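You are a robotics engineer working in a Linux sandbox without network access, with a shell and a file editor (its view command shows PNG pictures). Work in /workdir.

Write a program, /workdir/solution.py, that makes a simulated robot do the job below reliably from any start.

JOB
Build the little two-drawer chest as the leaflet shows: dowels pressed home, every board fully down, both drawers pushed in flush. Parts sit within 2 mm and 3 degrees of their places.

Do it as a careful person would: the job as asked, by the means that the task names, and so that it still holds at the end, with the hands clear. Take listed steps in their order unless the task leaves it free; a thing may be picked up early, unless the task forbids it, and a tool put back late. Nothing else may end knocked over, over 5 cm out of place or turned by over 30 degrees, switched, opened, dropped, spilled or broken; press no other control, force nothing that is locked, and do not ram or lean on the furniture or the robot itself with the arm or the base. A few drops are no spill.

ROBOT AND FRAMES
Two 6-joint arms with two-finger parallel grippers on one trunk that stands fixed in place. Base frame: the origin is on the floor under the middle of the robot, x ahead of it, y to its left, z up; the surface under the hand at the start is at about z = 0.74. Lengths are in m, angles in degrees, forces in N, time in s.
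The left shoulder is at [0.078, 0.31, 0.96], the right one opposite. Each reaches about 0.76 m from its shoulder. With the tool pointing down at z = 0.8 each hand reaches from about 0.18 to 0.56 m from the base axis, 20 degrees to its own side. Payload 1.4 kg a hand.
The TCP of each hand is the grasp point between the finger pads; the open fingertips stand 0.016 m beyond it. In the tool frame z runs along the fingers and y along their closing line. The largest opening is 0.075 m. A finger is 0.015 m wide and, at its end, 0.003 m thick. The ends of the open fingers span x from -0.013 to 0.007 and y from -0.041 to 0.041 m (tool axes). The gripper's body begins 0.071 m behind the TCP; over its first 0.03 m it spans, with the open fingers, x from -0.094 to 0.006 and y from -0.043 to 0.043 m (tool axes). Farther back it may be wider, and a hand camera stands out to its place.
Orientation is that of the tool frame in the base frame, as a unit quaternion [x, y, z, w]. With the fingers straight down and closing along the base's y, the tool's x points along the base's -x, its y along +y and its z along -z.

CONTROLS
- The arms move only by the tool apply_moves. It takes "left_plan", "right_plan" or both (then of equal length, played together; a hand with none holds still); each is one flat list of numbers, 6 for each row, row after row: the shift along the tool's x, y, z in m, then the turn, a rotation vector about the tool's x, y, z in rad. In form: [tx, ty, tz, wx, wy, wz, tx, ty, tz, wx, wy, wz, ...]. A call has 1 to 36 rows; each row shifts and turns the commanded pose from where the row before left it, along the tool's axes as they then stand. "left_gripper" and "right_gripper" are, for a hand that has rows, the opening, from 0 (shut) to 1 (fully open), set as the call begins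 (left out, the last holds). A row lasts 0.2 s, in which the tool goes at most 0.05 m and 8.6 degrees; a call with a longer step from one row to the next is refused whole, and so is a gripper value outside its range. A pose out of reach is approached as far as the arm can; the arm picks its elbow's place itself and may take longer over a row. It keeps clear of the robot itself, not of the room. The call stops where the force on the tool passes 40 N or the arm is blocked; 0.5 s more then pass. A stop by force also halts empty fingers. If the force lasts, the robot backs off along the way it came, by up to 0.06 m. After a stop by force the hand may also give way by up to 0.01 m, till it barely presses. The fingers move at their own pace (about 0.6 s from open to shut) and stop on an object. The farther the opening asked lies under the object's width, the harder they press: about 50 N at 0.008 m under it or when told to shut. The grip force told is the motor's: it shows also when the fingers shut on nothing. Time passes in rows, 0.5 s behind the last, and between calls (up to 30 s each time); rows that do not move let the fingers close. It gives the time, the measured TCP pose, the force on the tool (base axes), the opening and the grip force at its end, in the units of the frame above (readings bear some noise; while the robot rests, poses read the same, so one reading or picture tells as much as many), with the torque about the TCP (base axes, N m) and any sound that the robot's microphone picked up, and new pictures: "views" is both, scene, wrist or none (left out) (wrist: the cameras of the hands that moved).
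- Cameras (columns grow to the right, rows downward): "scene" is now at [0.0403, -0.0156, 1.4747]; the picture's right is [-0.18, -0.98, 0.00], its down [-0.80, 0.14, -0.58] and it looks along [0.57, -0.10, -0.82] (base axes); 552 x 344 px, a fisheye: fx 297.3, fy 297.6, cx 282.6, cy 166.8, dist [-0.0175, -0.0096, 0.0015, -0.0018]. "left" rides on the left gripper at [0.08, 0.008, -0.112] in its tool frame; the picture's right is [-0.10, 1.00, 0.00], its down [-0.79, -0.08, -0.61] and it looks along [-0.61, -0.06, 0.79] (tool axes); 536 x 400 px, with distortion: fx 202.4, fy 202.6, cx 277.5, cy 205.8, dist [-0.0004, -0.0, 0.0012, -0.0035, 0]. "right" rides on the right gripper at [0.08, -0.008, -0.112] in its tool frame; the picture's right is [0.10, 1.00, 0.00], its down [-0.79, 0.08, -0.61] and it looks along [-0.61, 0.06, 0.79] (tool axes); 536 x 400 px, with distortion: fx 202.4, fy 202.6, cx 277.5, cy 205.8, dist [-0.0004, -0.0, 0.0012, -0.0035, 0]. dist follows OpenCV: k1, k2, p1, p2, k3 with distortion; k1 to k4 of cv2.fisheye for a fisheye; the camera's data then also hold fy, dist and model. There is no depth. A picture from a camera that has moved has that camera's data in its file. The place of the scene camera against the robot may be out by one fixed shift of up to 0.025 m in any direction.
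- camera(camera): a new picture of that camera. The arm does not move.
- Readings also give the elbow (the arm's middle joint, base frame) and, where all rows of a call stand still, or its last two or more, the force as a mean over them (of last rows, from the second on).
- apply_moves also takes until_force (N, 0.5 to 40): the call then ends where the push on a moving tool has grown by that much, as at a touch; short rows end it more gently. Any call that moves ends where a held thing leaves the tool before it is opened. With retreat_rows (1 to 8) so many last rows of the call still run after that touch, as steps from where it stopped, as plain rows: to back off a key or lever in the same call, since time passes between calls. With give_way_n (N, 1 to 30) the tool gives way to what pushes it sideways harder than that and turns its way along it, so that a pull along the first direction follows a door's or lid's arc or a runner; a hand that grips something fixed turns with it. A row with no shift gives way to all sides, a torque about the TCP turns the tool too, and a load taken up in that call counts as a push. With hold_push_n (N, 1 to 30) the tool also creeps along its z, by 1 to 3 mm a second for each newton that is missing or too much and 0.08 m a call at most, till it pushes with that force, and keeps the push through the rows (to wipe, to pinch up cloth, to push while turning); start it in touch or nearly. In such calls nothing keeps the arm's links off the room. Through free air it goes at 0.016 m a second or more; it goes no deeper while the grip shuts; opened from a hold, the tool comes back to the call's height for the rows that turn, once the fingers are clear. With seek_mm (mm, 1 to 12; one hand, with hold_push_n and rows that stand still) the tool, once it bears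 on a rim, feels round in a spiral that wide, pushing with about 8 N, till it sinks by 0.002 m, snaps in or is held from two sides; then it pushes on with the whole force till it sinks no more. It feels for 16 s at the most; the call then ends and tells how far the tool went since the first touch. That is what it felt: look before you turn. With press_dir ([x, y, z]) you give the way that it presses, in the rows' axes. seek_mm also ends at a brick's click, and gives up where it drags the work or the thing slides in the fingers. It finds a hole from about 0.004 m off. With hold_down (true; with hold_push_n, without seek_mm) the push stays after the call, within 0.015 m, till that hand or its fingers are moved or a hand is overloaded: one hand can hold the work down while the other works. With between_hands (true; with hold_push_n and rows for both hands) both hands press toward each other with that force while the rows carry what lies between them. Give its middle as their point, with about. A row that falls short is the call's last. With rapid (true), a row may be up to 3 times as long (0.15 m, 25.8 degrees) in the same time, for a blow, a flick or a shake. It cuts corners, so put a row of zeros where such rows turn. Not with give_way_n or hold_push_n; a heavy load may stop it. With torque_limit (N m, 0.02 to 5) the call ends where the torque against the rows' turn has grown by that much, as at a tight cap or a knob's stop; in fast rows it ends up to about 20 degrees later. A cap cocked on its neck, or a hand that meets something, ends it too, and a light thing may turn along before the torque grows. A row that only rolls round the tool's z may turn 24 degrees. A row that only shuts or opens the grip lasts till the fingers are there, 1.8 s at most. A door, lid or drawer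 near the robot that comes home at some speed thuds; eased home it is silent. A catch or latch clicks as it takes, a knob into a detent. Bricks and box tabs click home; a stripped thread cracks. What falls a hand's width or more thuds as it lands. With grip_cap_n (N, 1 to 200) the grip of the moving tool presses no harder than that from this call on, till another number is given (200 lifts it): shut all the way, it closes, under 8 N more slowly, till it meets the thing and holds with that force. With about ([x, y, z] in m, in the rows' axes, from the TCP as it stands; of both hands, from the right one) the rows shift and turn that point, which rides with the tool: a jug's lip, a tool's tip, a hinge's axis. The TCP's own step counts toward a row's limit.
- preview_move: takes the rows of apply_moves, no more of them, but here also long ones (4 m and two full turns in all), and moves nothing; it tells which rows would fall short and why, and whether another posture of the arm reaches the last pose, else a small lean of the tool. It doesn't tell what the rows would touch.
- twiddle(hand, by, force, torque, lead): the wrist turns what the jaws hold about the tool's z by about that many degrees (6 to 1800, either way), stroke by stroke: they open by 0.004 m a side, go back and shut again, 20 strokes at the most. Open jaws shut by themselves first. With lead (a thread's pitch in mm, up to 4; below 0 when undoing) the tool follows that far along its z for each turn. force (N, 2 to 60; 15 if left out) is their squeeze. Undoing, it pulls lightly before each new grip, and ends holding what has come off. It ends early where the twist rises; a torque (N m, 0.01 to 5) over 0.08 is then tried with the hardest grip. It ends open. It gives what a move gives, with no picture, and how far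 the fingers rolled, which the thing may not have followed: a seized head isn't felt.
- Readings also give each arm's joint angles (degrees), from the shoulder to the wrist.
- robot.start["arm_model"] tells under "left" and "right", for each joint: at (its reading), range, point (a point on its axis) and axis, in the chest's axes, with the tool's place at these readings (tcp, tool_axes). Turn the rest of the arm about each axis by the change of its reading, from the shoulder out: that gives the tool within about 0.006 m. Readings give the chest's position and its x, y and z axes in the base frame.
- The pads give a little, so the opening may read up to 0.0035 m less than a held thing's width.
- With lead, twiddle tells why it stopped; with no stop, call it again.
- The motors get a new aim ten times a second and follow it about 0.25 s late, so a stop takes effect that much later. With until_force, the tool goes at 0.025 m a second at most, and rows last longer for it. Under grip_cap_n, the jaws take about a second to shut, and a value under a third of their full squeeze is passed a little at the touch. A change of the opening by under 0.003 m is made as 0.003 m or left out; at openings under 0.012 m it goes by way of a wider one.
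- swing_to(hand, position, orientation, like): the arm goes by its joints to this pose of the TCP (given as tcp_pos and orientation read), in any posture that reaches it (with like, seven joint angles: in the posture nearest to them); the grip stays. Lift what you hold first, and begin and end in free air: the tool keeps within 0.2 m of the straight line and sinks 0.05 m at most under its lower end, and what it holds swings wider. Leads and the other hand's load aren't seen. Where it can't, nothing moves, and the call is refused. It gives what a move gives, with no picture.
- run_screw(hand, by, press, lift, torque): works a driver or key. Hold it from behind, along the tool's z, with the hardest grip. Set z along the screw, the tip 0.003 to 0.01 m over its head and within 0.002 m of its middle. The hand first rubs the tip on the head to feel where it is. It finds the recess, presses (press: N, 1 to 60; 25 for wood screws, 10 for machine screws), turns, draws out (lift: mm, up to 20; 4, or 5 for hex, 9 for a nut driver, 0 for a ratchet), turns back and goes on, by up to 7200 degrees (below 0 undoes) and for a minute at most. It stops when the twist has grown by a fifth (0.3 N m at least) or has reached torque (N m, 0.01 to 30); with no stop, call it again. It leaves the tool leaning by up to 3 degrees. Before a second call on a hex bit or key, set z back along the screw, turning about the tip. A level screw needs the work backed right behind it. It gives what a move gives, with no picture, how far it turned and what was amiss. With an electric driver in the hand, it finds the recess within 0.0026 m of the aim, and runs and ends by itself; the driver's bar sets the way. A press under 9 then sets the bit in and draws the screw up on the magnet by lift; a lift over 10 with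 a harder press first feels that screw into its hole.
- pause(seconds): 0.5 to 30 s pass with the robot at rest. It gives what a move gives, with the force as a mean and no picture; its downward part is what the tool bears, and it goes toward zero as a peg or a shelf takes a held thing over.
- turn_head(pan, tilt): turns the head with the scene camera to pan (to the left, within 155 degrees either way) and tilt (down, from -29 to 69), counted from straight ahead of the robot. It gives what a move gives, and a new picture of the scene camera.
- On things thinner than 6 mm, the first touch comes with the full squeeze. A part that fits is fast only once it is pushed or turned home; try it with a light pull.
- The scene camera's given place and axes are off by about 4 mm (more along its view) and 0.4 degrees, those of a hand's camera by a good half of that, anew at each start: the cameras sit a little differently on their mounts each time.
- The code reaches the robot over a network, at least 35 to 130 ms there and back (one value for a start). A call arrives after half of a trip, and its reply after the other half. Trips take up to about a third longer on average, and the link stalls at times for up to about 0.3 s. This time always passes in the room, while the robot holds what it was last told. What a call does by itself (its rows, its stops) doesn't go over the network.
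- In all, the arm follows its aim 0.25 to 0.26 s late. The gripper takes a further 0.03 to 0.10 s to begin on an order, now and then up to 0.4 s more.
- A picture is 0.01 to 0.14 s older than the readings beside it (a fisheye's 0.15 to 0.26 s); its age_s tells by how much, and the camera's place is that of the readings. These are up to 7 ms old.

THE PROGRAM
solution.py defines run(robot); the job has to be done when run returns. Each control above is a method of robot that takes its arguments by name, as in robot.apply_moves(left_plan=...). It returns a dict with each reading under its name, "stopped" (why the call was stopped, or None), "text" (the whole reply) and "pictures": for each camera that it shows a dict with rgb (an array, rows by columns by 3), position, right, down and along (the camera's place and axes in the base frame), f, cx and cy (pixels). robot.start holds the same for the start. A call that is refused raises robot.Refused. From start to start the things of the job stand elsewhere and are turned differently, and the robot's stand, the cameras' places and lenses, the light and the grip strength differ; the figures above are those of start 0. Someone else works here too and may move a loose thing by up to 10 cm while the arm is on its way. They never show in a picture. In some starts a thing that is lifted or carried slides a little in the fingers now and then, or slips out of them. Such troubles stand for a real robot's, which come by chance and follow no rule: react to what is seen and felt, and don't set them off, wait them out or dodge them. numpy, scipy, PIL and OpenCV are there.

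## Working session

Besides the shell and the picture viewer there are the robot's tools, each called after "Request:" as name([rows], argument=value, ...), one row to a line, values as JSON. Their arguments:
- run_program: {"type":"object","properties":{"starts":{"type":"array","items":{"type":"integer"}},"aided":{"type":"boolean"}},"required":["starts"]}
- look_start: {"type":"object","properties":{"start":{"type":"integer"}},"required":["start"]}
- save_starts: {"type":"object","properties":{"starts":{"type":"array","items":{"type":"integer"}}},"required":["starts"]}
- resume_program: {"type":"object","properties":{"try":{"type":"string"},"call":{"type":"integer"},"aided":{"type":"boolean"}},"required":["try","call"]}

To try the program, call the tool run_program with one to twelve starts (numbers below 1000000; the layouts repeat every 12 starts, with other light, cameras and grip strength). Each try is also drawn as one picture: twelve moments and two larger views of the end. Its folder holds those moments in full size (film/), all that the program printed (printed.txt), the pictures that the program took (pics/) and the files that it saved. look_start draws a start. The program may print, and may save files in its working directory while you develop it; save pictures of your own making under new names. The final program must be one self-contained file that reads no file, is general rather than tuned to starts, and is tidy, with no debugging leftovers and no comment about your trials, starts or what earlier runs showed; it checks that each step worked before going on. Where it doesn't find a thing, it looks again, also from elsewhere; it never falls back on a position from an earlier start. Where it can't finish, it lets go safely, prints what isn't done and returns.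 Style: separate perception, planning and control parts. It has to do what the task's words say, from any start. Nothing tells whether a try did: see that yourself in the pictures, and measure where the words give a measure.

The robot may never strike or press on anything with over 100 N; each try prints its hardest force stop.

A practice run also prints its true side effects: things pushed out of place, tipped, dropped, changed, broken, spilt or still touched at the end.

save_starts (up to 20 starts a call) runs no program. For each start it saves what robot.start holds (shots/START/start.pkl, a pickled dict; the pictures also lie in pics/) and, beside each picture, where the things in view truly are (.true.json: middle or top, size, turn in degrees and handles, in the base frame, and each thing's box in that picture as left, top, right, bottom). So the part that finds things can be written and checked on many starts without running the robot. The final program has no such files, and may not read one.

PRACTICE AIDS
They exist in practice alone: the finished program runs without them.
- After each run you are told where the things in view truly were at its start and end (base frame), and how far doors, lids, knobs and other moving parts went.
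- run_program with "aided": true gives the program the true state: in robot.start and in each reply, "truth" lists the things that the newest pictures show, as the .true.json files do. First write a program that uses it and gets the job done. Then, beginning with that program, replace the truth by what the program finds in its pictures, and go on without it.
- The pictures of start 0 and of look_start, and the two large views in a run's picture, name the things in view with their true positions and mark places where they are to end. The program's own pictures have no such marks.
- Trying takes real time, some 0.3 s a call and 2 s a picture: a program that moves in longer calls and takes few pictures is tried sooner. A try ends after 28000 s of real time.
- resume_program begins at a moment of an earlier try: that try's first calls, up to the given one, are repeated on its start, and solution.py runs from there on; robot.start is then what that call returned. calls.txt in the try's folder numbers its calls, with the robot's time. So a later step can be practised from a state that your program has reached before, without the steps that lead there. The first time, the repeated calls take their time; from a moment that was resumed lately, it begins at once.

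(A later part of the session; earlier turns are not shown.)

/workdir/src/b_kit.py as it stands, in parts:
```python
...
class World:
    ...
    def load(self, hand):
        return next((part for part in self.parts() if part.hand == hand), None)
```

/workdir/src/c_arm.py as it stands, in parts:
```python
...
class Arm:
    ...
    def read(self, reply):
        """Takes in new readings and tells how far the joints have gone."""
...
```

Request:
run_program(starts=[138,139,140,141,142,143,144,145,146,147,148,149], aided=true)

```text
start 138: the program ran to its end; ended at 2087 s after 1029 calls; force stops 0; side effects: none; picture: runs/040_start138/film.png
truly, at the start (base frame, m): chest plinth middle [0.588, -0.048, 0.757], turned -92.0 degrees; chest side middle [0.512, 0.234, 0.791], turned -92.0 degrees; chest partition middle [0.503, 0.14, 0.791], turned -92.0 degrees; chest side middle [0.511, 0.187, 0.791], turned -92.0 degrees; hardboard back middle [0.514, 0.277, 0.786], turned -2.0 degrees; chest top middle [0.403, -0.041, 0.794], turned -92.0 degrees; trinket drawer middle [0.401, -0.335, 0.785], turned -156.0 degrees; trinket drawer middle [0.58, -0.328, 0.785], turned -92.0 degrees; fluted dowel middle [0.42, -0.194, 0.753], turned 112.0 degrees; fluted dowel middle [0.537, -0.196, 0.753], turned 50.0 degrees; fluted dowel middle [0.682, -0.267, 0.75], turned -33.0 degrees; purple t-shirt middle [0.529, 0.457, 0.773], its own corners (two of the hem, then the upper outer ends) [[0.551, 0.401, 0.741], [0.504, 0.451, 0.741], [0.54, 0.563, 0.744], [0.565, 0.485, 0.741]], the middle of its top edge [0.559, 0.47, 0.802], 18% lying open; blue work board middle [0.503, -0.045, 0.757], turned -92.0 degrees; folded teal t-shirt middle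 [0.51, -0.583, 0.771], turned -89.0 degrees; folded teal t-shirt middle [0.518, -0.578, 0.75], turned -91.0 degrees
truly, at the end (base frame, m): chest plinth middle [0.587, -0.044, 0.757], turned -91.0 degrees; chest side middle [0.59, 0.084, 0.808], turned -92.0 degrees; chest partition middle [0.581, -0.044, 0.808], turned -91.0 degrees; chest side middle [0.584, -0.172, 0.808], turned -91.0 degrees; chest top middle [0.586, -0.044, 0.861], turned -92.0 degrees; trinket drawer middle [0.57, 0.021, 0.802], turned -93.0 degrees; trinket drawer middle [0.566, -0.108, 0.802], turned -90.0 degrees; folded teal t-shirt middle [0.51, -0.583, 0.771], turned -89.0 degrees; purple t-shirt middle [0.529, 0.457, 0.773], its own corners (two of the hem, then the upper outer ends) [[0.551, 0.401, 0.741], [0.504, 0.451, 0.741], [0.54, 0.563, 0.744], [0.565, 0.485, 0.741]], the middle of its top edge [0.559, 0.47, 0.802], 18% lying open; folded teal t-shirt middle [0.518, -0.578, 0.75], turned -91.0 degrees
set_dowels 600 1204; stand_uprights 773 1562; fit_back 835 1690; put_top_on 870 1766; slide_drawers_in 991 2012; put_board_back 1027 2078; <lambda> 1029 2087; calls 1029 t 2087.3 cpu 109

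start 139: the program ran to its end; ended at 1898 s after 938 calls; force stops 0; side effects: none; picture: runs/040_start139/film.png
truly, at the start (base frame, m): chest plinth middle [0.571, 0.168, 0.757], turned -89.0 degrees; chest side middle [0.483, 0.446, 0.791], turned -89.0 degrees; chest partition middle [0.477, 0.352, 0.791], turned -89.0 degrees; chest side middle [0.483, 0.399, 0.791], turned -89.0 degrees; hardboard back middle [0.482, 0.489, 0.786], turned 1.0 degrees; chest top middle [0.386, 0.166, 0.794], turned -89.0 degrees; trinket drawer middle [0.404, -0.114, 0.785], turned -89.0 degrees; trinket drawer middle [0.607, -0.119, 0.785], turned -146.0 degrees; fluted dowel middle [0.395, -0.045, 0.753], turned 62.0 degrees; fluted dowel middle [0.483, 0.054, 0.753], turned 76.0 degrees; fluted dowel middle [0.678, 0.116, 0.744], turned 14.0 degrees; fluted dowel middle [0.416, -0.034, 0.753], turned 76.0 degrees; blue work board middle [0.486, 0.167, 0.757], turned -89.0 degrees; folded teal t-shirt middle [0.51, -0.383, 0.771], turned -89.0 degrees; folded teal t-shirt middle [0.518, -0.378, 0.75], turned -91.0 degrees
truly, at the end (base frame, m): chest plinth middle [0.569, 0.17, 0.757], turned -90.0 degrees; chest side middle [0.568, 0.298, 0.808], turned -90.0 degrees; chest partition middle [0.562, 0.17, 0.808], turned -89.0 degrees; chest side middle [0.568, 0.042, 0.808], turned -90.0 degrees; chest top middle [0.568, 0.17, 0.861], turned -90.0 degrees; trinket drawer middle [0.551, 0.233, 0.802], turned -89.0 degrees; trinket drawer middle [0.549, 0.106, 0.802], turned -89.0 degrees; folded teal t-shirt middle [0.51, -0.383, 0.771], turned -89.0 degrees; purple t-shirt middle [0.529, 0.657, 0.773], its own corners (two of the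 hem, then the upper outer ends) [[0.551, 0.601, 0.741], [0.504, 0.651, 0.741], [0.54, 0.763, 0.744], [0.565, 0.685, 0.741]], the middle of its top edge [0.559, 0.67, 0.802], 18% lying open; folded teal t-shirt middle [0.518, -0.378, 0.75], turned -91.0 degrees
set_dowels 519 1050; stand_uprights 665 1325; fit_back 710 1417; put_top_on 742 1480; slide_drawers_in 904 1830; put_board_back 936 1889; <lambda> 938 1898; calls 938 t 1898.2 cpu 93

start 140: the program ran to its end; ended at 1933 s after 960 calls; force stops 0; side effects: none; picture: runs/040_start140/film.png
truly, at the start (base frame, m): chest plinth middle [0.6, -0.012, 0.757], turned -91.0 degrees; chest side middle [0.521, 0.269, 0.791], turned -91.0 degrees; chest partition middle [0.512, 0.175, 0.791], turned -91.0 degrees; chest side middle [0.52, 0.222, 0.791], turned -91.0 degrees; hardboard back middle [0.522, 0.312, 0.786], turned -1.0 degrees; chest top middle [0.415, -0.008, 0.794], turned -91.0 degrees; trinket drawer middle [0.425, -0.288, 0.785], turned -91.0 degrees; trinket drawer middle [0.568, -0.29, 0.785], turned 178.0 degrees; fluted dowel middle [0.651, -0.228, 0.753], turned 146.0 degrees; purple t-shirt middle [0.529, 0.507, 0.773], its own corners (two of the hem, then the upper outer ends) [[0.551, 0.451, 0.741], [0.504, 0.501, 0.741], [0.54, 0.613, 0.744], [0.565, 0.535, 0.741]], the middle of its top edge [0.559, 0.52, 0.802], 18% lying open; folded teal t-shirt middle [0.51, -0.533, 0.771], turned -89.0 degrees; folded teal t-shirt middle [0.518, -0.528, 0.75], turned -91.0 degrees
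truly, at the end (base frame, m): chest plinth middle [0.595, -0.013, 0.757], turned -92.0 degrees; chest side middle [0.599, 0.115, 0.808], turned -91.0 degrees; chest partition middle [0.589, -0.013, 0.808], turned -92.0 degrees; chest side middle [0.592, -0.14, 0.808], turned -91.0 degrees; chest top middle [0.595, -0.013, 0.861], turned -92.0 degrees; trinket drawer middle [0.58, 0.051, 0.802], turned -92.0 degrees; trinket drawer middle [0.576, -0.076, 0.802], turned -91.0 degrees; folded teal t-shirt middle [0.51, -0.533, 0.771], turned -89.0 degrees; purple t-shirt middle [0.529, 0.507, 0.773], its own corners (two of the hem, then the upper outer ends) [[0.551, 0.451, 0.741], [0.504, 0.501, 0.741], [0.54, 0.613, 0.744], [0.565, 0.535, 0.741]], the middle of its top edge [0.559, 0.52, 0.802], 18% lying open; folded teal t-shirt middle [0.518, -0.528, 0.75], turned -91.0 degrees
set_dowels 542 1020; stand_uprights 676 1284; fit_back 732 1403; put_top_on 777 1504; slide_drawers_in 924 1856; put_board_back 958 1924; <lambda> 960 1933; calls 960 t 1933.2 cpu 98

start 141: the program ran to its end; ended at 1775 s after 889 calls; force stops 0; side effects: none; picture: runs/040_start141/film.png
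truly, at the start (base frame, m): chest plinth middle [0.585, 0.1, 0.757], turned -90.0 degrees; chest side middle [0.5, 0.379, 0.791], turned -90.0 degrees; chest partition middle [0.494, 0.285, 0.791], turned -90.0 degrees; chest side middle [0.5, 0.332, 0.791], turned -90.0 degrees; hardboard back middle [0.5, 0.422, 0.786], turned 0.0 degrees; chest top middle [0.4, 0.1, 0.794], turned -90.0 degrees; trinket drawer middle [0.415, -0.18, 0.785], turned -90.0 degrees; trinket drawer middle [0.582, -0.2, 0.785], turned 78.0 degrees; fluted dowel middle [0.442, -0.048, 0.753], turned -50.0 degrees; fluted dowel middle [0.478, -0.049, 0.753], turned 87.0 degrees; fluted dowel middle [0.585, -0.056, 0.753], turned 99.0 degrees; fluted dowel middle [0.522, -0.103, 0.753], turned 95.0 degrees; purple t-shirt middle [0.529, 0.607, 0.773], its own corners (two of the hem, then the upper outer ends) [[0.551, 0.551, 0.741], [0.504, 0.601, 0.741], [0.54, 0.713, 0.744], [0.565, 0.635, 0.741]], the middle of its top edge [0.559, 0.62, 0.802], 18% lying open; blue work board middle [0.5, 0.1, 0.757], turned -90.0 degrees; folded teal t-shirt middle [0.51, -0.433, 0.771], turned -89.0 degrees; folded teal t-shirt middle [0.518, -0.428, 0.75], turned -91.0 degrees
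truly, at the end (base frame, m): chest plinth middle [0.577, 0.101, 0.757], turned -90.0 degrees; chest side middle [0.578, 0.229, 0.808], turned -90.0 degrees; chest partition middle [0.571, 0.101, 0.808], turned -90.0 degrees; chest side middle [0.577, -0.027, 0.808], turned -90.0 degrees; chest top middle [0.577, 0.101, 0.861], turned -90.0 degrees; trinket drawer middle [0.559, 0.165, 0.802], turned -91.0 degrees; trinket drawer middle [0.558, 0.037, 0.802], turned -89.0 degrees; folded teal t-shirt middle [0.51, -0.433, 0.771], turned -89.0 degrees; purple t-shirt middle [0.529, 0.607, 0.773], its own corners (two of the hem, then the upper outer ends) [[0.551, 0.551, 0.741], [0.504, 0.601, 0.741], [0.54, 0.713, 0.744], [0.565, 0.635, 0.741]], the middle of its top edge [0.559, 0.62, 0.802], 18% lying open; folded teal t-shirt middle [0.518, -0.428, 0.75], turned -91.0 degrees
set_dowels 520 1014; stand_uprights 651 1268; fit_back 689 1352; put_top_on 722 1415; slide_drawers_in 854 1706; put_board_back 887 1765; <lambda> 889 1774; calls 889 t 1774.5 cpu 94

start 142: the program ran to its end; ended at 2082 s after 1034 calls; force stops 1, the hardest at 40 N; side effects: none; picture: runs/040_start142/film.png
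truly, at the start (base frame, m): chest plinth middle [0.585, -0.05, 0.757], turned -90.0 degrees; chest side middle [0.5, 0.229, 0.791], turned -90.0 degrees; chest partition middle [0.493, 0.135, 0.791], turned -90.0 degrees; chest side middle [0.5, 0.182, 0.791], turned -90.0 degrees; hardboard back middle [0.5, 0.272, 0.786], turned 0.0 degrees; chest top middle [0.4, -0.05, 0.794], turned -90.0 degrees; trinket drawer middle [0.397, -0.354, 0.785], turned -157.0 degrees; trinket drawer middle [0.687, -0.346, 0.785], turned -104.0 degrees; fluted dowel middle [0.416, -0.201, 0.753], turned -71.0 degrees; fluted dowel middle [0.44, -0.228, 0.767], turned -90.0 degrees; fluted dowel middle [0.498, -0.277, 0.753], turned -57.0 degrees; fluted dowel middle [0.557, -0.292, 0.753], turned -79.0 degrees; fluted dowel middle [0.707, -0.133, 0.744], turned -21.0 degrees; blue work board middle [0.5, -0.05, 0.757], turned -90.0 degrees; purple t-shirt middle [0.529, 0.457, 0.773], its own corners (two of the hem, then the upper outer ends) [[0.551, 0.401, 0.741], [0.504, 0.451, 0.741], [0.54, 0.563, 0.744], [0.565, 0.485, 0.741]], the middle of its top edge [0.559, 0.47, 0.802], 18% lying open
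truly, at the end (base frame, m): chest plinth middle [0.578, -0.053, 0.757], turned -90.0 degrees; chest side middle [0.577, 0.075, 0.808], turned -90.0 degrees; chest partition middle [0.572, -0.054, 0.808], turned -90.0 degrees; chest side middle [0.579, -0.181, 0.808], turned -89.0 degrees; chest top middle [0.578, -0.053, 0.861], turned -90.0 degrees; trinket drawer middle [0.56, 0.011, 0.802], turned -90.0 degrees; trinket drawer middle [0.561, -0.118, 0.802], turned -89.0 degrees; folded teal t-shirt middle [0.51, -0.583, 0.771], turned -89.0 degrees; purple t-shirt middle [0.529, 0.457, 0.773], its own corners (two of the hem, then the upper outer ends) [[0.551, 0.401, 0.741], [0.504, 0.451, 0.741], [0.54, 0.563, 0.744], [0.565, 0.485, 0.741]], the middle of its top edge [0.559, 0.47, 0.802], 18% lying open; folded teal t-shirt middle [0.518, -0.578, 0.75], turned -91.0 degrees
set_dowels 572 1124; stand_uprights 716 1407; fit_back 779 1538; put_top_on 833 1644; slide_drawers_in 998 2013; put_board_back 1032 2072; <lambda> 1034 2082; calls 1034 t 2081.5 cpu 106

start 143: the program ran to its end; ended at 2453 s after 1193 calls; force stops 0; side effects: none; picture: runs/040_start143/film.png
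truly, at the start (base frame, m): chest plinth middle [0.635, -0.05, 0.757], turned -90.0 degrees; chest side middle [0.55, 0.229, 0.791], turned -90.0 degrees; chest partition middle [0.543, 0.135, 0.791], turned -90.0 degrees; chest side middle [0.55, 0.182, 0.791], turned -90.0 degrees; hardboard back middle [0.55, 0.272, 0.786], turned 0.0 degrees; chest top middle [0.45, -0.05, 0.794], turned -90.0 degrees; trinket drawer middle [0.424, -0.352, 0.785], turned -138.0 degrees; trinket drawer middle [0.642, -0.362, 0.785], turned -101.0 degrees; fluted dowel middle [0.552, -0.256, 0.753], turned 55.0 degrees; fluted dowel middle [0.703, -0.229, 0.753], turned -54.0 degrees; fluted dowel middle [0.45, -0.205, 0.753], turned 82.0 degrees; fluted dowel middle [0.743, -0.127, 0.744], turned 2.0 degrees; fluted dowel middle [0.556, -0.204, 0.753], turned 70.0 degrees; blue work board middle [0.55, -0.05, 0.757], turned -90.0 degrees
truly, at the end (base frame, m): chest plinth middle [0.633, -0.052, 0.757], turned -91.0 degrees; chest side middle [0.634, 0.076, 0.808], turned -91.0 degrees; chest partition middle [0.626, -0.052, 0.808], turned -91.0 degrees; chest side middle [0.632, -0.18, 0.808], turned -90.0 degrees; chest top middle [0.632, -0.052, 0.861], turned -91.0 degrees; trinket drawer middle [0.615, 0.013, 0.802], turned -92.0 degrees; trinket drawer middle [0.614, -0.115, 0.802], turned -90.0 degrees; folded teal t-shirt middle [0.56, -0.583, 0.771], turned -89.0 degrees; purple t-shirt middle [0.579, 0.457, 0.773], its own corners (two of the hem, then the upper outer ends) [[0.601, 0.401, 0.741], [0.554, 0.451, 0.741], [0.59, 0.563, 0.744], [0.615, 0.485, 0.741]], the middle of its top edge [0.609, 0.47, 0.802], 18% lying open; folded teal t-shirt middle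 [0.568, -0.578, 0.75], turned -91.0 degrees
set_dowels 735 1530; stand_uprights 899 1844; fit_back 987 2023; put_top_on 1034 2105; slide_drawers_in 1158 2380; put_board_back 1191 2443; <lambda> 1193 2453; calls 1193 t 2452.9 cpu 150

start 144: the program ran to its end; ended at 2098 s after 1041 calls; force stops 0; side effects: none; picture: runs/040_start144/film.png
truly, at the start (base frame, m): chest plinth middle [0.62, 0.015, 0.757], turned -90.0 degrees; chest side middle [0.535, 0.294, 0.791], turned -90.0 degrees; chest partition middle [0.528, 0.2, 0.791], turned -90.0 degrees; chest side middle [0.535, 0.247, 0.791], turned -90.0 degrees; hardboard back middle [0.535, 0.337, 0.786], turned 0.0 degrees; chest top middle [0.435, 0.015, 0.794], turned -90.0 degrees; trinket drawer middle [0.451, -0.265, 0.785], turned -90.0 degrees; trinket drawer middle [0.623, -0.265, 0.785], turned -90.0 degrees; fluted dowel middle [0.51, -0.143, 0.753], turned 88.0 degrees; fluted dowel middle [0.46, -0.189, 0.753], turned 73.0 degrees; fluted dowel middle [0.737, -0.125, 0.744], turned 5.0 degrees; fluted dowel middle [0.534, -0.136, 0.753], turned 57.0 degrees; blue work board middle [0.535, 0.015, 0.757], turned -90.0 degrees; purple t-shirt middle [0.579, 0.558, 0.773], its own corners (two of the hem, then the upper outer ends) [[0.601, 0.501, 0.741], [0.554, 0.551, 0.741], [0.589, 0.663, 0.744], [0.615, 0.586, 0.741]], the middle of its top edge [0.609, 0.57, 0.802], 18% lying open
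truly, at the end (base frame, m): chest plinth middle [0.615, 0.017, 0.757], turned -91.0 degrees; chest side middle [0.616, 0.145, 0.808], turned -91.0 degrees; chest partition middle [0.608, 0.017, 0.808], turned -91.0 degrees; chest side middle [0.614, -0.111, 0.808], turned -91.0 degrees; chest top middle [0.614, 0.017, 0.861], turned -90.0 degrees; trinket drawer middle [0.598, 0.081, 0.802], turned -91.0 degrees; trinket drawer middle [0.596, -0.046, 0.802], turned -91.0 degrees; folded teal t-shirt middle [0.56, -0.483, 0.771], turned -89.0 degrees; purple t-shirt middle [0.579, 0.558, 0.773], its own corners (two of the hem, then the upper outer ends) [[0.601, 0.501, 0.741], [0.554, 0.551, 0.741], [0.589, 0.663, 0.744], [0.615, 0.586, 0.741]], the middle of its top edge [0.609, 0.57, 0.802], 18% lying open; folded teal t-shirt middle [0.569, -0.478, 0.75], turned -91.0 degrees
set_dowels 638 1292; stand_uprights 779 1559; fit_back 826 1653; put_top_on 871 1737; slide_drawers_in 1007 2032; put_board_back 1039 2088; <lambda> 1041 2098; calls 1041 t 2098.0 cpu 132

start 145: the program ran to its end; ended at 1974 s after 957 calls; force stops 0; side effects: none; picture: runs/040_start145/film.png
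truly, at the start (base frame, m): chest plinth middle [0.585, 0.1, 0.757], turned -90.0 degrees; chest side middle [0.5, 0.379, 0.791], turned -90.0 degrees; chest partition middle [0.494, 0.285, 0.791], turned -90.0 degrees; chest side middle [0.5, 0.332, 0.791], turned -90.0 degrees; hardboard back middle [0.5, 0.422, 0.786], turned 0.0 degrees; chest top middle [0.4, 0.1, 0.794], turned -90.0 degrees; trinket drawer middle [0.415, -0.18, 0.785], turned -90.0 degrees; trinket drawer middle [0.56, -0.184, 0.785], turned 174.0 degrees; fluted dowel middle [0.445, -0.107, 0.753], turned 38.0 degrees; fluted dowel middle [0.377, -0.053, 0.753], turned 71.0 degrees; folded teal t-shirt middle [0.51, -0.433, 0.771], turned -89.0 degrees; folded teal t-shirt middle [0.518, -0.428, 0.75], turned -91.0 degrees; purple t-shirt middle [0.529, 0.607, 0.773], its own corners (two of the hem, then the upper outer ends) [[0.551, 0.551, 0.741], [0.504, 0.601, 0.741], [0.54, 0.713, 0.744], [0.565, 0.635, 0.741]], the middle of its top edge [0.559, 0.62, 0.802], 18% lying open
truly, at the end (base frame, m): chest plinth middle [0.58, 0.1, 0.757], turned -90.0 degrees; chest side middle [0.58, 0.227, 0.808], turned -91.0 degrees; chest partition middle [0.573, 0.099, 0.808], turned -90.0 degrees; chest side middle [0.579, -0.028, 0.808], turned -90.0 degrees; chest top middle [0.579, 0.099, 0.861], turned -90.0 degrees; trinket drawer middle [0.561, 0.164, 0.802], turned -92.0 degrees; trinket drawer middle [0.562, 0.035, 0.802], turned -90.0 degrees; folded teal t-shirt middle [0.51, -0.433, 0.771], turned -89.0 degrees; purple t-shirt middle [0.529, 0.607, 0.773], its own corners (two of the hem, then the upper outer ends) [[0.551, 0.551, 0.741], [0.504, 0.601, 0.741], [0.54, 0.713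, 0.744], [0.565, 0.635, 0.741]], the middle of its top edge [0.559, 0.62, 0.802], 18% lying open; folded teal t-shirt middle [0.518, -0.428, 0.75], turned -91.0 degrees
set_dowels 596 1217; stand_uprights 716 1455; fit_back 758 1547; put_top_on 796 1621; slide_drawers_in 923 1906; put_board_back 955 1965; <lambda> 957 1974; calls 957 t 1973.9 cpu 104

start 146: the program ran to its end; ended at 2489 s after 1190 calls; force stops 1, the hardest at 44 N; side effects: none; picture: runs/040_start146/film.png
truly, at the start (base frame, m): chest plinth middle [0.585, 0.2, 0.757], turned -90.0 degrees; chest side middle [0.5, 0.479, 0.791], turned -90.0 degrees; chest partition middle [0.493, 0.385, 0.791], turned -90.0 degrees; chest side middle [0.5, 0.432, 0.791], turned -90.0 degrees; hardboard back middle [0.5, 0.522, 0.786], turned 0.0 degrees; chest top middle [0.4, 0.2, 0.794], turned -90.0 degrees; trinket drawer middle [0.394, -0.1, 0.785], turned -7.0 degrees; trinket drawer middle [0.587, -0.08, 0.785], turned -90.0 degrees; fluted dowel middle [0.48, 0.022, 0.767], turned -76.0 degrees; fluted dowel middle [0.437, -0.002, 0.753], turned 68.0 degrees; fluted dowel middle [0.58, 0.053, 0.753], turned 52.0 degrees; blue work board middle [0.5, 0.2, 0.757], turned -90.0 degrees; folded teal t-shirt middle [0.51, -0.333, 0.771], turned -89.0 degrees; folded teal t-shirt middle [0.518, -0.328, 0.75], turned -91.0 degrees
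truly, at the end (base frame, m): chest plinth middle [0.579, 0.202, 0.757], turned -90.0 degrees; chest side middle [0.579, 0.33, 0.808], turned -90.0 degrees; chest partition middle [0.573, 0.202, 0.808], turned -90.0 degrees; chest side middle [0.579, 0.074, 0.808], turned -90.0 degrees; chest top middle [0.579, 0.202, 0.861], turned -90.0 degrees; trinket drawer middle [0.562, 0.266, 0.802], turned -90.0 degrees; trinket drawer middle [0.56, 0.138, 0.802], turned -91.0 degrees; purple t-shirt middle [0.529, 0.708, 0.773], its own corners (two of the hem, then the upper outer ends) [[0.551, 0.651, 0.741], [0.504, 0.701, 0.741], [0.539, 0.813, 0.744], [0.565, 0.736, 0.741]], the middle of its top edge [0.559, 0.72, 0.802], 18% lying open; folded teal t-shirt middle [0.51, -0.333, 0.771], turned -89.0 degrees; folded teal t-shirt middle [0.518, -0.328, 0.75], turned -91.0 degrees; blue work board middle [0.493, 0.2, 0.757], turned -90.0 degrees
set_dowels 767 1642; stand_uprights 890 1889; fit_back 947 2008; put_top_on 978 2068; slide_drawers_in 1151 2414; put_board_back 1188 2479; <lambda> 1190 2488; calls 1190 t 2488.5 cpu 148

start 147: the program ran to its end; ended at 1793 s after 860 calls; force stops 0; side effects: none; picture: runs/040_start147/film.png
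truly, at the start (base frame, m): chest plinth middle [0.6, 0.041, 0.757], turned -90.0 degrees; chest side middle [0.516, 0.32, 0.791], turned -90.0 degrees; chest partition middle [0.509, 0.226, 0.791], turned -90.0 degrees; chest side middle [0.516, 0.273, 0.791], turned -90.0 degrees; hardboard back middle [0.516, 0.363, 0.786], turned 0.0 degrees; chest top middle [0.415, 0.041, 0.794], turned -90.0 degrees; trinket drawer middle [0.447, -0.275, 0.785], turned -91.0 degrees; trinket drawer middle [0.601, -0.239, 0.785], turned -90.0 degrees; fluted dowel middle [0.508, -0.168, 0.753], turned -148.0 degrees; fluted dowel middle [0.691, -0.105, 0.753], turned 167.0 degrees; fluted dowel middle [0.457, -0.179, 0.753], turned -43.0 degrees; fluted dowel middle [0.396, -0.113, 0.753], turned 98.0 degrees; blue work board middle [0.515, 0.041, 0.757], turned -90.0 degrees; folded teal t-shirt middle [0.51, -0.483, 0.771], turned -89.0 degrees
truly, at the end (base frame, m): chest plinth middle [0.596, 0.042, 0.757], turned -90.0 degrees; chest side middle [0.596, 0.169, 0.808], turned -90.0 degrees; chest partition middle [0.589, 0.041, 0.808], turned -90.0 degrees; chest side middle [0.595, -0.086, 0.808], turned -90.0 degrees; chest top middle [0.595, 0.042, 0.861], turned -90.0 degrees; trinket drawer middle [0.577, -0.022, 0.802], turned -90.0 degrees; trinket drawer middle [0.578, 0.105, 0.802], turned -90.0 degrees; folded teal t-shirt middle [0.51, -0.483, 0.771], turned -89.0 degrees; purple t-shirt middle [0.529, 0.558, 0.773], its own corners (two of the hem, then the upper outer ends) [[0.551, 0.501, 0.741], [0.504, 0.551, 0.741], [0.539, 0.663, 0.744], [0.565, 0.586, 0.741]], the middle of its top edge [0.559, 0.57, 0.802], 18% lying open; folded teal t-shirt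 middle [0.519, -0.478, 0.75], turned -91.0 degrees
set_dowels 470 938; stand_uprights 617 1233; fit_back 665 1331; put_top_on 705 1409; slide_drawers_in 825 1718; put_board_back 858 1784; <lambda> 860 1793; calls 860 t 1793.4 cpu 90

start 148: the program ran to its end; ended at 2398 s after 1186 calls; force stops 0; side effects: none; picture: runs/040_start148/film.png
truly, at the start (base frame, m): chest plinth middle [0.584, 0.198, 0.757], turned -89.0 degrees; chest side middle [0.493, 0.475, 0.791], turned -89.0 degrees; chest partition middle [0.488, 0.381, 0.791], turned -89.0 degrees; chest side middle [0.494, 0.428, 0.791], turned -89.0 degrees; hardboard back middle [0.492, 0.518, 0.786], turned 1.0 degrees; chest top middle [0.399, 0.194, 0.794], turned -89.0 degrees; trinket drawer middle [0.377, -0.116, 0.785], turned -76.0 degrees; trinket drawer middle [0.542, -0.086, 0.785], turned 17.0 degrees; fluted dowel middle [0.437, -0.013, 0.753], turned 87.0 degrees; fluted dowel middle [0.398, -0.015, 0.753], turned -171.0 degrees; fluted dowel middle [0.474, 0.041, 0.753], turned 84.0 degrees; fluted dowel middle [0.702, 0.057, 0.744], turned -166.0 degrees; fluted dowel middle [0.682, -0.052, 0.753], turned -100.0 degrees; folded teal t-shirt middle [0.51, -0.333, 0.771], turned -89.0 degrees; folded teal t-shirt middle [0.518, -0.328, 0.75], turned -91.0 degrees; purple t-shirt middle [0.529, 0.708, 0.773], its own corners (two of the hem, then the upper outer ends) [[0.551, 0.651, 0.741], [0.504, 0.701, 0.741], [0.539, 0.813, 0.744], [0.565, 0.736, 0.741]], the middle of its top edge [0.559, 0.72, 0.802], 18% lying open
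truly, at the end (base frame, m): chest plinth middle [0.579, 0.197, 0.757], turned -89.0 degrees; chest side middle [0.575, 0.325, 0.808], turned -89.0 degrees; chest partition middle [0.572, 0.197, 0.808], turned -88.0 degrees; chest side middle [0.582, 0.069, 0.808], turned -88.0 degrees; chest top middle [0.578, 0.197, 0.861], turned -88.0 degrees; trinket drawer middle [0.562, 0.133, 0.802], turned -87.0 degrees; trinket drawer middle [0.559, 0.261, 0.802], turned -89.0 degrees; purple t-shirt middle [0.529, 0.708, 0.773], its own corners (two of the hem, then the upper outer ends) [[0.551, 0.651, 0.741], [0.504, 0.701, 0.741], [0.539, 0.813, 0.744], [0.565, 0.736, 0.741]], the middle of its top edge [0.559, 0.72, 0.802], 18% lying open; folded teal t-shirt middle [0.51, -0.333, 0.771], turned -89.0 degrees; folded teal t-shirt middle [0.518, -0.328, 0.75], turned -91.0 degrees
set_dowels 706 1432; stand_uprights 862 1719; fit_back 908 1815; put_top_on 961 1909; slide_drawers_in 1154 2331; put_board_back 1184 2388; <lambda> 1186 2398; calls 1186 t 2397.9 cpu 145

start 149: the program ran to its end; ended at 2187 s after 1080 calls; force stops 0; side effects: none; picture: runs/040_start149/film.png
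truly, at the start (base frame, m): chest plinth middle [0.597, 0.155, 0.757], turned -91.0 degrees; chest side middle [0.518, 0.436, 0.791], turned -91.0 degrees; chest partition middle [0.51, 0.342, 0.791], turned -91.0 degrees; chest side middle [0.517, 0.389, 0.791], turned -91.0 degrees; hardboard back middle [0.519, 0.479, 0.786], turned -1.0 degrees; chest top middle [0.412, 0.159, 0.794], turned -91.0 degrees; trinket drawer middle [0.421, -0.121, 0.785], turned -91.0 degrees; trinket drawer middle [0.613, -0.173, 0.785], turned -96.0 degrees; fluted dowel middle [0.408, -0.019, 0.767], turned -91.0 degrees; fluted dowel middle [0.487, -0.048, 0.753], turned 76.0 degrees; fluted dowel middle [0.585, -0.045, 0.753], turned 76.0 degrees; fluted dowel middle [0.497, 0.025, 0.753], turned 10.0 degrees; fluted dowel middle [0.688, 0.011, 0.753], turned 151.0 degrees; blue work board middle [0.512, 0.157, 0.757], turned -91.0 degrees; folded teal t-shirt middle [0.51, -0.383, 0.771], turned -89.0 degrees
truly, at the end (base frame, m): chest plinth middle [0.593, 0.154, 0.757], turned -91.0 degrees; chest side middle [0.596, 0.281, 0.808], turned -92.0 degrees; chest partition middle [0.586, 0.154, 0.808], turned -92.0 degrees; chest side middle [0.59, 0.026, 0.808], turned -91.0 degrees; chest top middle [0.592, 0.154, 0.861], turned -91.0 degrees; trinket drawer middle [0.577, 0.218, 0.802], turned -92.0 degrees; trinket drawer middle [0.573, 0.09, 0.802], turned -91.0 degrees; folded teal t-shirt middle [0.51, -0.383, 0.771], turned -89.0 degrees; purple t-shirt middle [0.529, 0.657, 0.773], its own corners (two of the hem, then the upper outer ends) [[0.551, 0.601, 0.741], [0.504, 0.651, 0.741], [0.54, 0.763, 0.744], [0.565, 0.685, 0.741]], the middle of its top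 edge [0.559, 0.67, 0.802], 18% lying open; folded teal t-shirt middle [0.518, -0.378, 0.75], turned -91.0 degrees
set_dowels 566 1154; stand_uprights 721 1458; fit_back 776 1563; put_top_on 888 1768; slide_drawers_in 1039 2110; put_board_back 1078 2177; <lambda> 1080 2187; calls 1080 t 2187.0 cpu 114
```

```bash
cd /workdir; cat > dev/ends.py <<'EOF'
import sys,glob,pickle,re,numpy as np
for f in sorted(sum([glob.glob(f'/workdir/runs/{p}*/log.txt') for p in sys.argv[1:]],[])):
    t=open(f).read()
    if 'checkpoint <lambda>' not in t: continue
    L=pickle.load(open(f[:-3]+'pkl','rb'))
    dz=[eval(m)[2] for m in re.findall(r'== join dowel \(.*?\]\) \((\[.*?\]),',t)]
    est=[(eval(m[0])[0]+67.5,eval(m[1])[2]) for m in re.findall(r'== join drawer \((\[.*?\]), (\[.*?\])\)',t)]
    i0=int(re.findall(r'\[(\d+) \S+ checkpoint slide_drawers_in',t)[0])
    rows={}
    for c in L[i0:]:
        T=c[2].get('truth',[])
        g=lambda n:sorted([x['centre'] for x in T if n in x['name']],key=lambda c:c[1])
        pl,top,s,p,d=g('plinth'),g('chest top'),g('side'),g('partition'),g('drawer')
        if len(s)==2 and pl and top and len(d)==2:
            s=np.array(s); ey=s[1]-s[0]; ey/=np.linalg.norm(ey); ex=np.cross(ey,[0,0,1]); c0=np.mean([pl[0],top[0],s[0],s[1]],axis=0)
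            rows[str((pl,d))]=[(np.array(x)-c0)@e*1000 for x in d for e in (ex,ey)]
    r=np.array(list(rows.values()))
    print(f[14:-8],'dowel z',[round(z) for z in dz],'est',np.round(est,1).tolist(),'true',len(r),(r.mean(axis=0)+[18.15,63.75,18.15,-63.75]).round(1) if len(r) else '', 'troubles',t.count('TROUBLE'))
EOF
python3 dev/ends.py 034 037 040; grep -h TROUBLE runs/040*/log.txt | sed 's/^\[[0-9]* [0-9]*s\]//' | cut -c1-90 | sort | uniq -c | sort -rn
```

```text
034_start115 dowel z [21, 21, 21, 21, 21, 21] est [[0.8, -0.1], [-0.2, -0.2]] true 10 [ 0.8 -0.1  0.4  0.2] troubles 0
034_start116 dowel z [21, 21, 21, 21, 21, 21] est [[-0.6, 0.3], [-0.4, -1.3]] true 12 [ 0.2 -0.5 -0.5 -0.1] troubles 1
034_start117 dowel z [21, 21, 21, 21, 21, 21] est [[-0.8, -1.3], [-0.6, -0.1]] true 10 [-0.7  0.3  0.2  0.4] troubles 1
034_start118 dowel z [21, 21, 21, 21, 21, 21] est [[-0.3, -0.1], [-0.7, 0.2]] true 10 [ 1.  -0.2  0.8  0.1] troubles 2
034_start119 dowel z [21, 21, 21, 21, 21, 21] est [[-0.3, 0.0], [-0.2, -0.5]] true 8 [0.4 0.3 0.7 0.3] troubles 6
034_start121 dowel z [21, 21, 21, 21, 21, 21] est [[0.4, 1.0], [0.0, 0.1]] true 12 [ 0.6 -0.1  0.8  0.2] troubles 0
034_start123 dowel z [21, 21, 21, 21, 21, 21] est [[-0.9, -1.0], [-0.5, 0.2]] true 11 [-1.  -0.2  0.7  0.1] troubles 0
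034_start124 dowel z [21, 21, 21, 21, 21, 21] est [[-0.8, -0.0], [0.7, 0.2]] true 10 [ 0.5 -0.2  1.  -0.3] troubles 1
037_start127 dowel z [21, 21, 21, 21, 21, 21] est [[-0.5, -0.3], [-0.3, -0.1]] true 9 [-1.2 -0.3  0.4  0.9] troubles 1
037_start129 dowel z [21, 21, 21, 21, 21, 21] est [[-0.9, -0.3], [-0.1, 0.4]] true 9 [ 0.5 -0.2  0.7  0.3] troubles 1
037_start132 dowel z [21, 21, 21, 21, 21, 21] est [[-0.5, 1.0], [0.1, -1.8]] true 11 [-0.7 -0.5  0.9  0.3] troubles 1
037_start134 dowel z [21, 21, 21, 21, 21, 21] est [[-0.4, 0.6], [0.3, 0.3]] true 10 [0.7 0.2 0.7 0.3] troubles 1
037_start135 dowel z [21, 21, 21, 21, 21, 21] est [[-0.4, -0.5], [-0.7, -1.1]] true 11 [ 0.9  0.2 -0.8  0.4] troubles 2
037_start137 dowel z [21, 21, 21, 21, 21, 21] est [[0.6, 0.6], [-0.6, -0.8]] true 12 [ 0.8 -0.3 -0.3  0.7] troubles 1
040_start138 dowel z [21, 21, 21, 21, 21, 21] est [[-0.7, 1.2], [-0.5, -1.2]] true 12 [-0.5 -0.2 -0.7  0.8] troubles 2
040_start139 dowel z [21, 21, 21, 21, 21, 21] est [[-0.8, 1.0], [-0.4, -0.1]] true 9 [-0.7 -0.2  0.8 -0.4] troubles 2
040_start140 dowel z [21, 21, 21, 21, 21, 21] est [[0.6, -0.3], [-0.1, 0.7]] true 11 [ 1.  -0.1  0.7 -0.3] troubles 0
040_start141 dowel z [21, 21, 21, 21, 21, 21] est [[-0.6, 0.8], [-0.8, -0.7]] true 9 [-0.8 -0.3 -0.5  0.4] troubles 1
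040_start142 dowel z [21, 21, 21, 21, 21, 21] est [[0.5, 1.1], [-1.0, -1.1]] true 9 [ 1.  -1.   0.5  0.5] troubles 3
040_start143 dowel z [21, 21, 21, 22, 21, 21] est [[-1.3, -0.5], [0.1, -1.1]] true 14 [ 0.7  0.4 -0.7  0.7] troubles 4
040_start144 dowel z [21, 21, 21, 21, 21, 21] est [[-0.1, -0.4], [-0.6, -0.1]] true 11 [ 0.2  0.3  0.7 -0.2] troubles 2
040_start145 dowel z [21, 21, 21, 21, 21, 21] est [[-0.1, 1.3], [-0.8, -1.1]] true 10 [ 0.8 -0.4 -1.2  0.2] troubles 0
040_start146 dowel z [21, 21, 21, 21, 21, 21] est [[-0.8, -1.6], [1.1, 0.0]] true 10 [-1.2  0.2  1.2  0.2] troubles 5
040_start147 dowel z [21, 21, 21, 21, 21, 21] est [[-0.8, 0.1], [-0.1, 1.3]] true 10 [ 0.6  0.1  0.6 -0.4] troubles 0
040_start148 dowel z [21, 21, 21, 21, 21, 21] est [[-0.6, -0.2], [1.0, -1.0]] true 8 [-0.6 -0.4  0.3  0.4] troubles 3
040_start149 dowel z [21, 21, 21, 21, 21, 21] est [[-0.4, -0.1], [-0.2, -0.4]] true 11 [ 0.4 -0.1  0.8  0. ] troubles 4
      6  TROUBLE the right fingers have missed their hold
      4  TROUBLE stopped in row 6 (left hand): the held thing left the tool; the commanded pose is
      3  TROUBLE the left fingers have missed their hold
      3  TROUBLE no loose dowel can be taken
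      2  TROUBLE the drawer has caught on its way in
      2  TROUBLE the back has not found the first groove
      1  TROUBLE the top has not found its pegs
      1  TROUBLE the left hand does not reach
      1  TROUBLE stopped in row 9 (left hand): the held thing left the tool; the commanded pose is
      1  TROUBLE stopped in row 9 (left hand): the force on the tool passed its limit at 44 N (the
      1  TROUBLE stopped in row 6 (right hand): the held thing left the tool; the commanded pose i
      1  TROUBLE stopped in row 11 (left hand): the force on the tool passed its limit at 40 N (th
```

```bash
cd /workdir; grep TROUBLE runs/040*/log.txt | grep -v "missed their" | cut -c15-130; grep -B14 "== join dowel" runs/040_start143/log.txt | grep -B14 ", 22.0\], " | tail -16 | cut -c1-220
```

```text
138/log.txt:[262 533s] TROUBLE stopped in row 9 (left hand): the held thing left the tool; the commanded pose is now
138/log.txt:[696 1388s] TROUBLE stopped in row 6 (right hand): the held thing left the tool; the commanded pose is n
139/log.txt:[629 1261s] TROUBLE stopped in row 6 (left hand): the held thing left the tool; the commanded pose is no
139/log.txt:[847 1706s] TROUBLE the drawer has caught on its way in
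141/log.txt:[450 869s] TROUBLE no loose dowel can be taken
142/log.txt:[298 597s] TROUBLE stopped in row 11 (left hand): the force on the tool passed its limit at 40 N (the re
142/log.txt:[431 858s] TROUBLE the left hand does not reach
142/log.txt:[487 966s] TROUBLE no loose dowel can be taken
143/log.txt:[940 1928s] TROUBLE the back has not found the first groove
146/log.txt:[503 1078s] TROUBLE stopped in row 9 (left hand): the force on the tool passed its limit at 44 N (the re
146/log.txt:[912 1934s] TROUBLE the back has not found the first groove
148/log.txt:[311 630s] TROUBLE stopped in row 6 (left hand): the held thing left the tool; the commanded pose is now
148/log.txt:[751 1512s] TROUBLE stopped in row 6 (left hand): the held thing left the tool; the commanded pose is no
148/log.txt:[1096 2206s] TROUBLE the drawer has caught on its way in
149/log.txt:[448 915s] TROUBLE no loose dowel can be taken
149/log.txt:[671 1359s] TROUBLE stopped in row 6 (left hand): the held thing left the tool; the commanded pose is no
149/log.txt:[865 1716s] TROUBLE the top has not found its pegs
[396 833s] bear r 4 foot [-0.9, -0.9, -11.7] tilt [0.0, 0.1] [-5, -1, 10] 4 true ([114.0, -127.0, 22.0], 93.0, 179) ([85.0, 0.0, 8.0], 0.0, 0)
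[398 836s] fingers r 20.0 19.8 tip [113.3, -128.2, 22.9]
[400 839s] look r [(180, 198), (263, 283)] unseen []
[400 839s] == join dowel ([29.9, -127.6, 21.1], [0.1, -0.0, -0.0]) ([114.0, -127.0, 22.0], 93.0, 179) ([84.9, 0.1, 0.4], [0.1, 0.2, 0.1]) ([85.0, 0.0, 8.0], 0.0, 0)
--
[492 1030s] == insert ('right', [1.6, -0.0, 17.8], [0.28, -0.0, 0.96], 13.0) (30, 0)
[493 1035s] vantage l dowel 1.7 [-56.1, 46.0, 179.4]
[495 1042s] look r [(121, 126), (248, 255)] unseen [] ('held', (19, 14), [1.6, -0.1, 17.8], [0.28, -0.01, 0.96])
[496 1044s] look r [(123, 126), (247, 254)] unseen [] ('held', (19, 15), [1.4, -0.4, 18.1], [0.27, -0.02, 0.96])
[497 1045s] settle r [-0.3, -0.5, 0.9]
[498 1046s] look r [(132, 143), (248, 253)] unseen [] ('held', (17, 14), [1.5, -0.3, 18.0], [0.28, -0.01, 0.96])
[500 1050s] look r [(129, 147), (238, 245)] unseen [] ('held', (7, 5), [1.5, -0.3, 18.0], [0.28, -0.01, 0.96])
[500 1050s] entry r [-0.4, -0.6, -5.0] tilt [-0.4, -0.2] [0, 0, 8] ([114.0, 0.0, 28.0], 252.0, 177) ([85.0, 0.0, 8.0], 0.0, 0)
[500 1050s] == drive ('right', [1.5, -0.3, 18.0], [0.28, -0.01, 0.96], 13.0) (30, 0)
[501 1054s]   ! {'heard': 'snap'}
[501 1054s] bear r 6 foot [-1.1, -1.1, -13.4] tilt [-0.1, -0.0] [-1, -1, 12] 5 true ([114.0, 0.0, 22.0], 252.0, 176) ([85.0, 0.0, 8.0], 0.0, 0)
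```

```bash
cd /workdir; for r in 142 146; do grep -B16 -A6 "TROUBLE stopped.*force on the tool" runs/040_start$r/log.txt | cut -c1-230; echo; done
```

```text
[269 545s] settle l [1.0, -0.2, 0.1]
[270 546s] look lr [(173, 180), (76, 86)] unseen [] ('held', (18, 15), [10.1, -0.1, 11.7], [0.99, 0.01, -0.15])
[271 547s] fingers l 0.0 6.5 tip [46.4, -50.4, 103.1]
[272 548s] fingers r 20.0 20.5 tip [54.8, -55.5, 97.1]
[274 551s] look lr [(159, 167), (120, 130)] unseen [] ('held', (19, 16), [-0.2, 0.2, 16.2], [0.2, 0.01, 0.98])
[275 556s] == insert ('left', [-0.2, 0.2, 16.2], [0.2, 0.01, 0.98], 15.0) (-42, 0)
[276 562s] vantage r dowel 2.0 [-76.7, -122.8, 154.0]
[278 570s] look l [(227, 230), (167, 178)] unseen [] ('held', (19, 18), [-0.1, 0.1, 16.2], [0.2, 0.0, 0.98])
[279 570s] look l [(226, 231), (167, 178)] unseen [] ('held', (19, 17), [-0.1, 0.0, 16.2], [0.19, -0.0, 0.98])
[282 575s] settle l [-0.2, -0.1, -1.0]
[283 576s] look l [(211, 220), (157, 175)] unseen [] ('held', (17, 12), [-0.2, 0.0, 16.0], [0.17, -0.0, 0.99])
[289 584s] settle l [1.0, 0.0, -1.6]
[290 585s] look l [(207, 215), (162, 178)] unseen [] ('held', (17, 16), [-0.2, 0.0, 16.0], [0.17, -0.0, 0.99])
[296 593s] settle l [-0.3, -0.5, -0.7]
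[297 594s] look l [(206, 216), (161, 177)] unseen [] ('held', (17, 14), [-0.1, -0.0, 16.0], [0.16, -0.0, 0.99])
[298 597s]   ! {'stopped': 'stopped in row 11 (left hand): the force on the tool passed its limit at 40 N (the readings are from after the stop); the commanded pose is now the measured one', 'stopped in row 11 (left hand)': 'the f
[298 597s] TROUBLE stopped in row 11 (left hand): the force on the tool passed its limit at 40 N (the readings are from after the stop); the commanded pose is now the measured one
[298 597s] == recover 
[305 611s] == hand_over ('left', [-0.1, -0.0, 16.0], [0.16, -0.0, 0.99], 15.0)
[307 617s] look l [(192, 199)] unseen [] ('held', (6, 6), [-0.4, -0.2, 16.2], [0.12, -0.01, 0.99])
[309 623s] look lr [(189, 197), (224, 232)] unseen [] ('held', (17, 15), [-0.6, -0.1, 16.4], [0.13, -0.01, 0.99])
[311 626s] settle r [0.0, 0.6, -0.2]
[312 627s] look lr [(193, 197), (215, 221)] unseen [] ('held', (16, 15), [-0.5, -0.2, 16.6], [0.14, -0.01, 0.99])

[480 1031s] dowels [([-19.8, -178.7, 18.2], [117.0, 3.0, 21.0]), ([274.1, -167.2, -3.6], [276.0, -168.0, -5.0]), ([254.7, -243.8, -3.8], [257.0, -246.0, -5.0])]
[480 1031s] == nudge [254.7, -243.8, -3.8] [257.0, -246.0, -5.0] left -0.4 known 3 empty 3
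[482 1039s] look l [(77, 99)] unseen []
[486 1046s] settle l [-0.7, 0.7, -2.6]
[487 1046s] look l [(43, 48)] unseen []
[491 1051s] settle l [0.7, -0.6, 0.4]
[492 1052s] look l [(48, 51)] unseen []
[497 1065s] look l [(52, 60)] unseen []
[497 1065s] dowels [([-19.8, -178.7, 18.2], [117.0, 3.0, 21.0]), ([273.4, -167.1, -3.7], [276.0, -168.0, -5.0]), ([247.3, -240.4, -3.6], [250.0, -244.0, -5.0]), ([142.0, -221.8, 4.0], [250.0, -244.0, -5.0])]
[497 1065s] == pick [142.0, -221.8, 4.0] [250.0, -244.0, -5.0] left -3.5 True known 4 empty 3
[498 1070s] wary l [138.2, -211.2, 89.4]
[499 1070s]   stray drawer (27, 10) [-0.1, 14.0, -0.5] 4.1
[499 1070s] look l [(148, 181)] unseen []
[500 1073s] DESYNC ('left',) [-0.4  1.6 -0.1 -1.6 -2.5  0.3]
[501 1074s] look l [(165, 195)] unseen []
[503 1078s]   ! {'stopped': 'stopped in row 9 (left hand): the force on the tool passed its limit at 44 N (the readings are from after the stop); the commanded pose is now the measured one', 'stopped in row 9 (left hand)': 'the fo
[503 1078s] TROUBLE stopped in row 9 (left hand): the force on the tool passed its limit at 44 N (the readings are from after the stop); the commanded pose is now the measured one
[503 1078s] == recover 
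[511 1091s]   stray drawer (16, 9) [0.1, -2.9, 0.2] 1.5
[511 1091s] look l [(98, 127)] unseen [('work board', (34, 15))]
[511 1091s] == still_there [141.9, -223.4, 4.0] True
[511 1091s] == take drawer ([45.2, -290.1, -1.9], [-0.2, -1.1, 7.1]) ([93.0, -282.0, 36.0], 5.0, 0) right -0.2 [4.0, -3.3, 70.7] [ 0.    0.21 -0.98]
[514 1104s] look r [(218, 256)] unseen []
```

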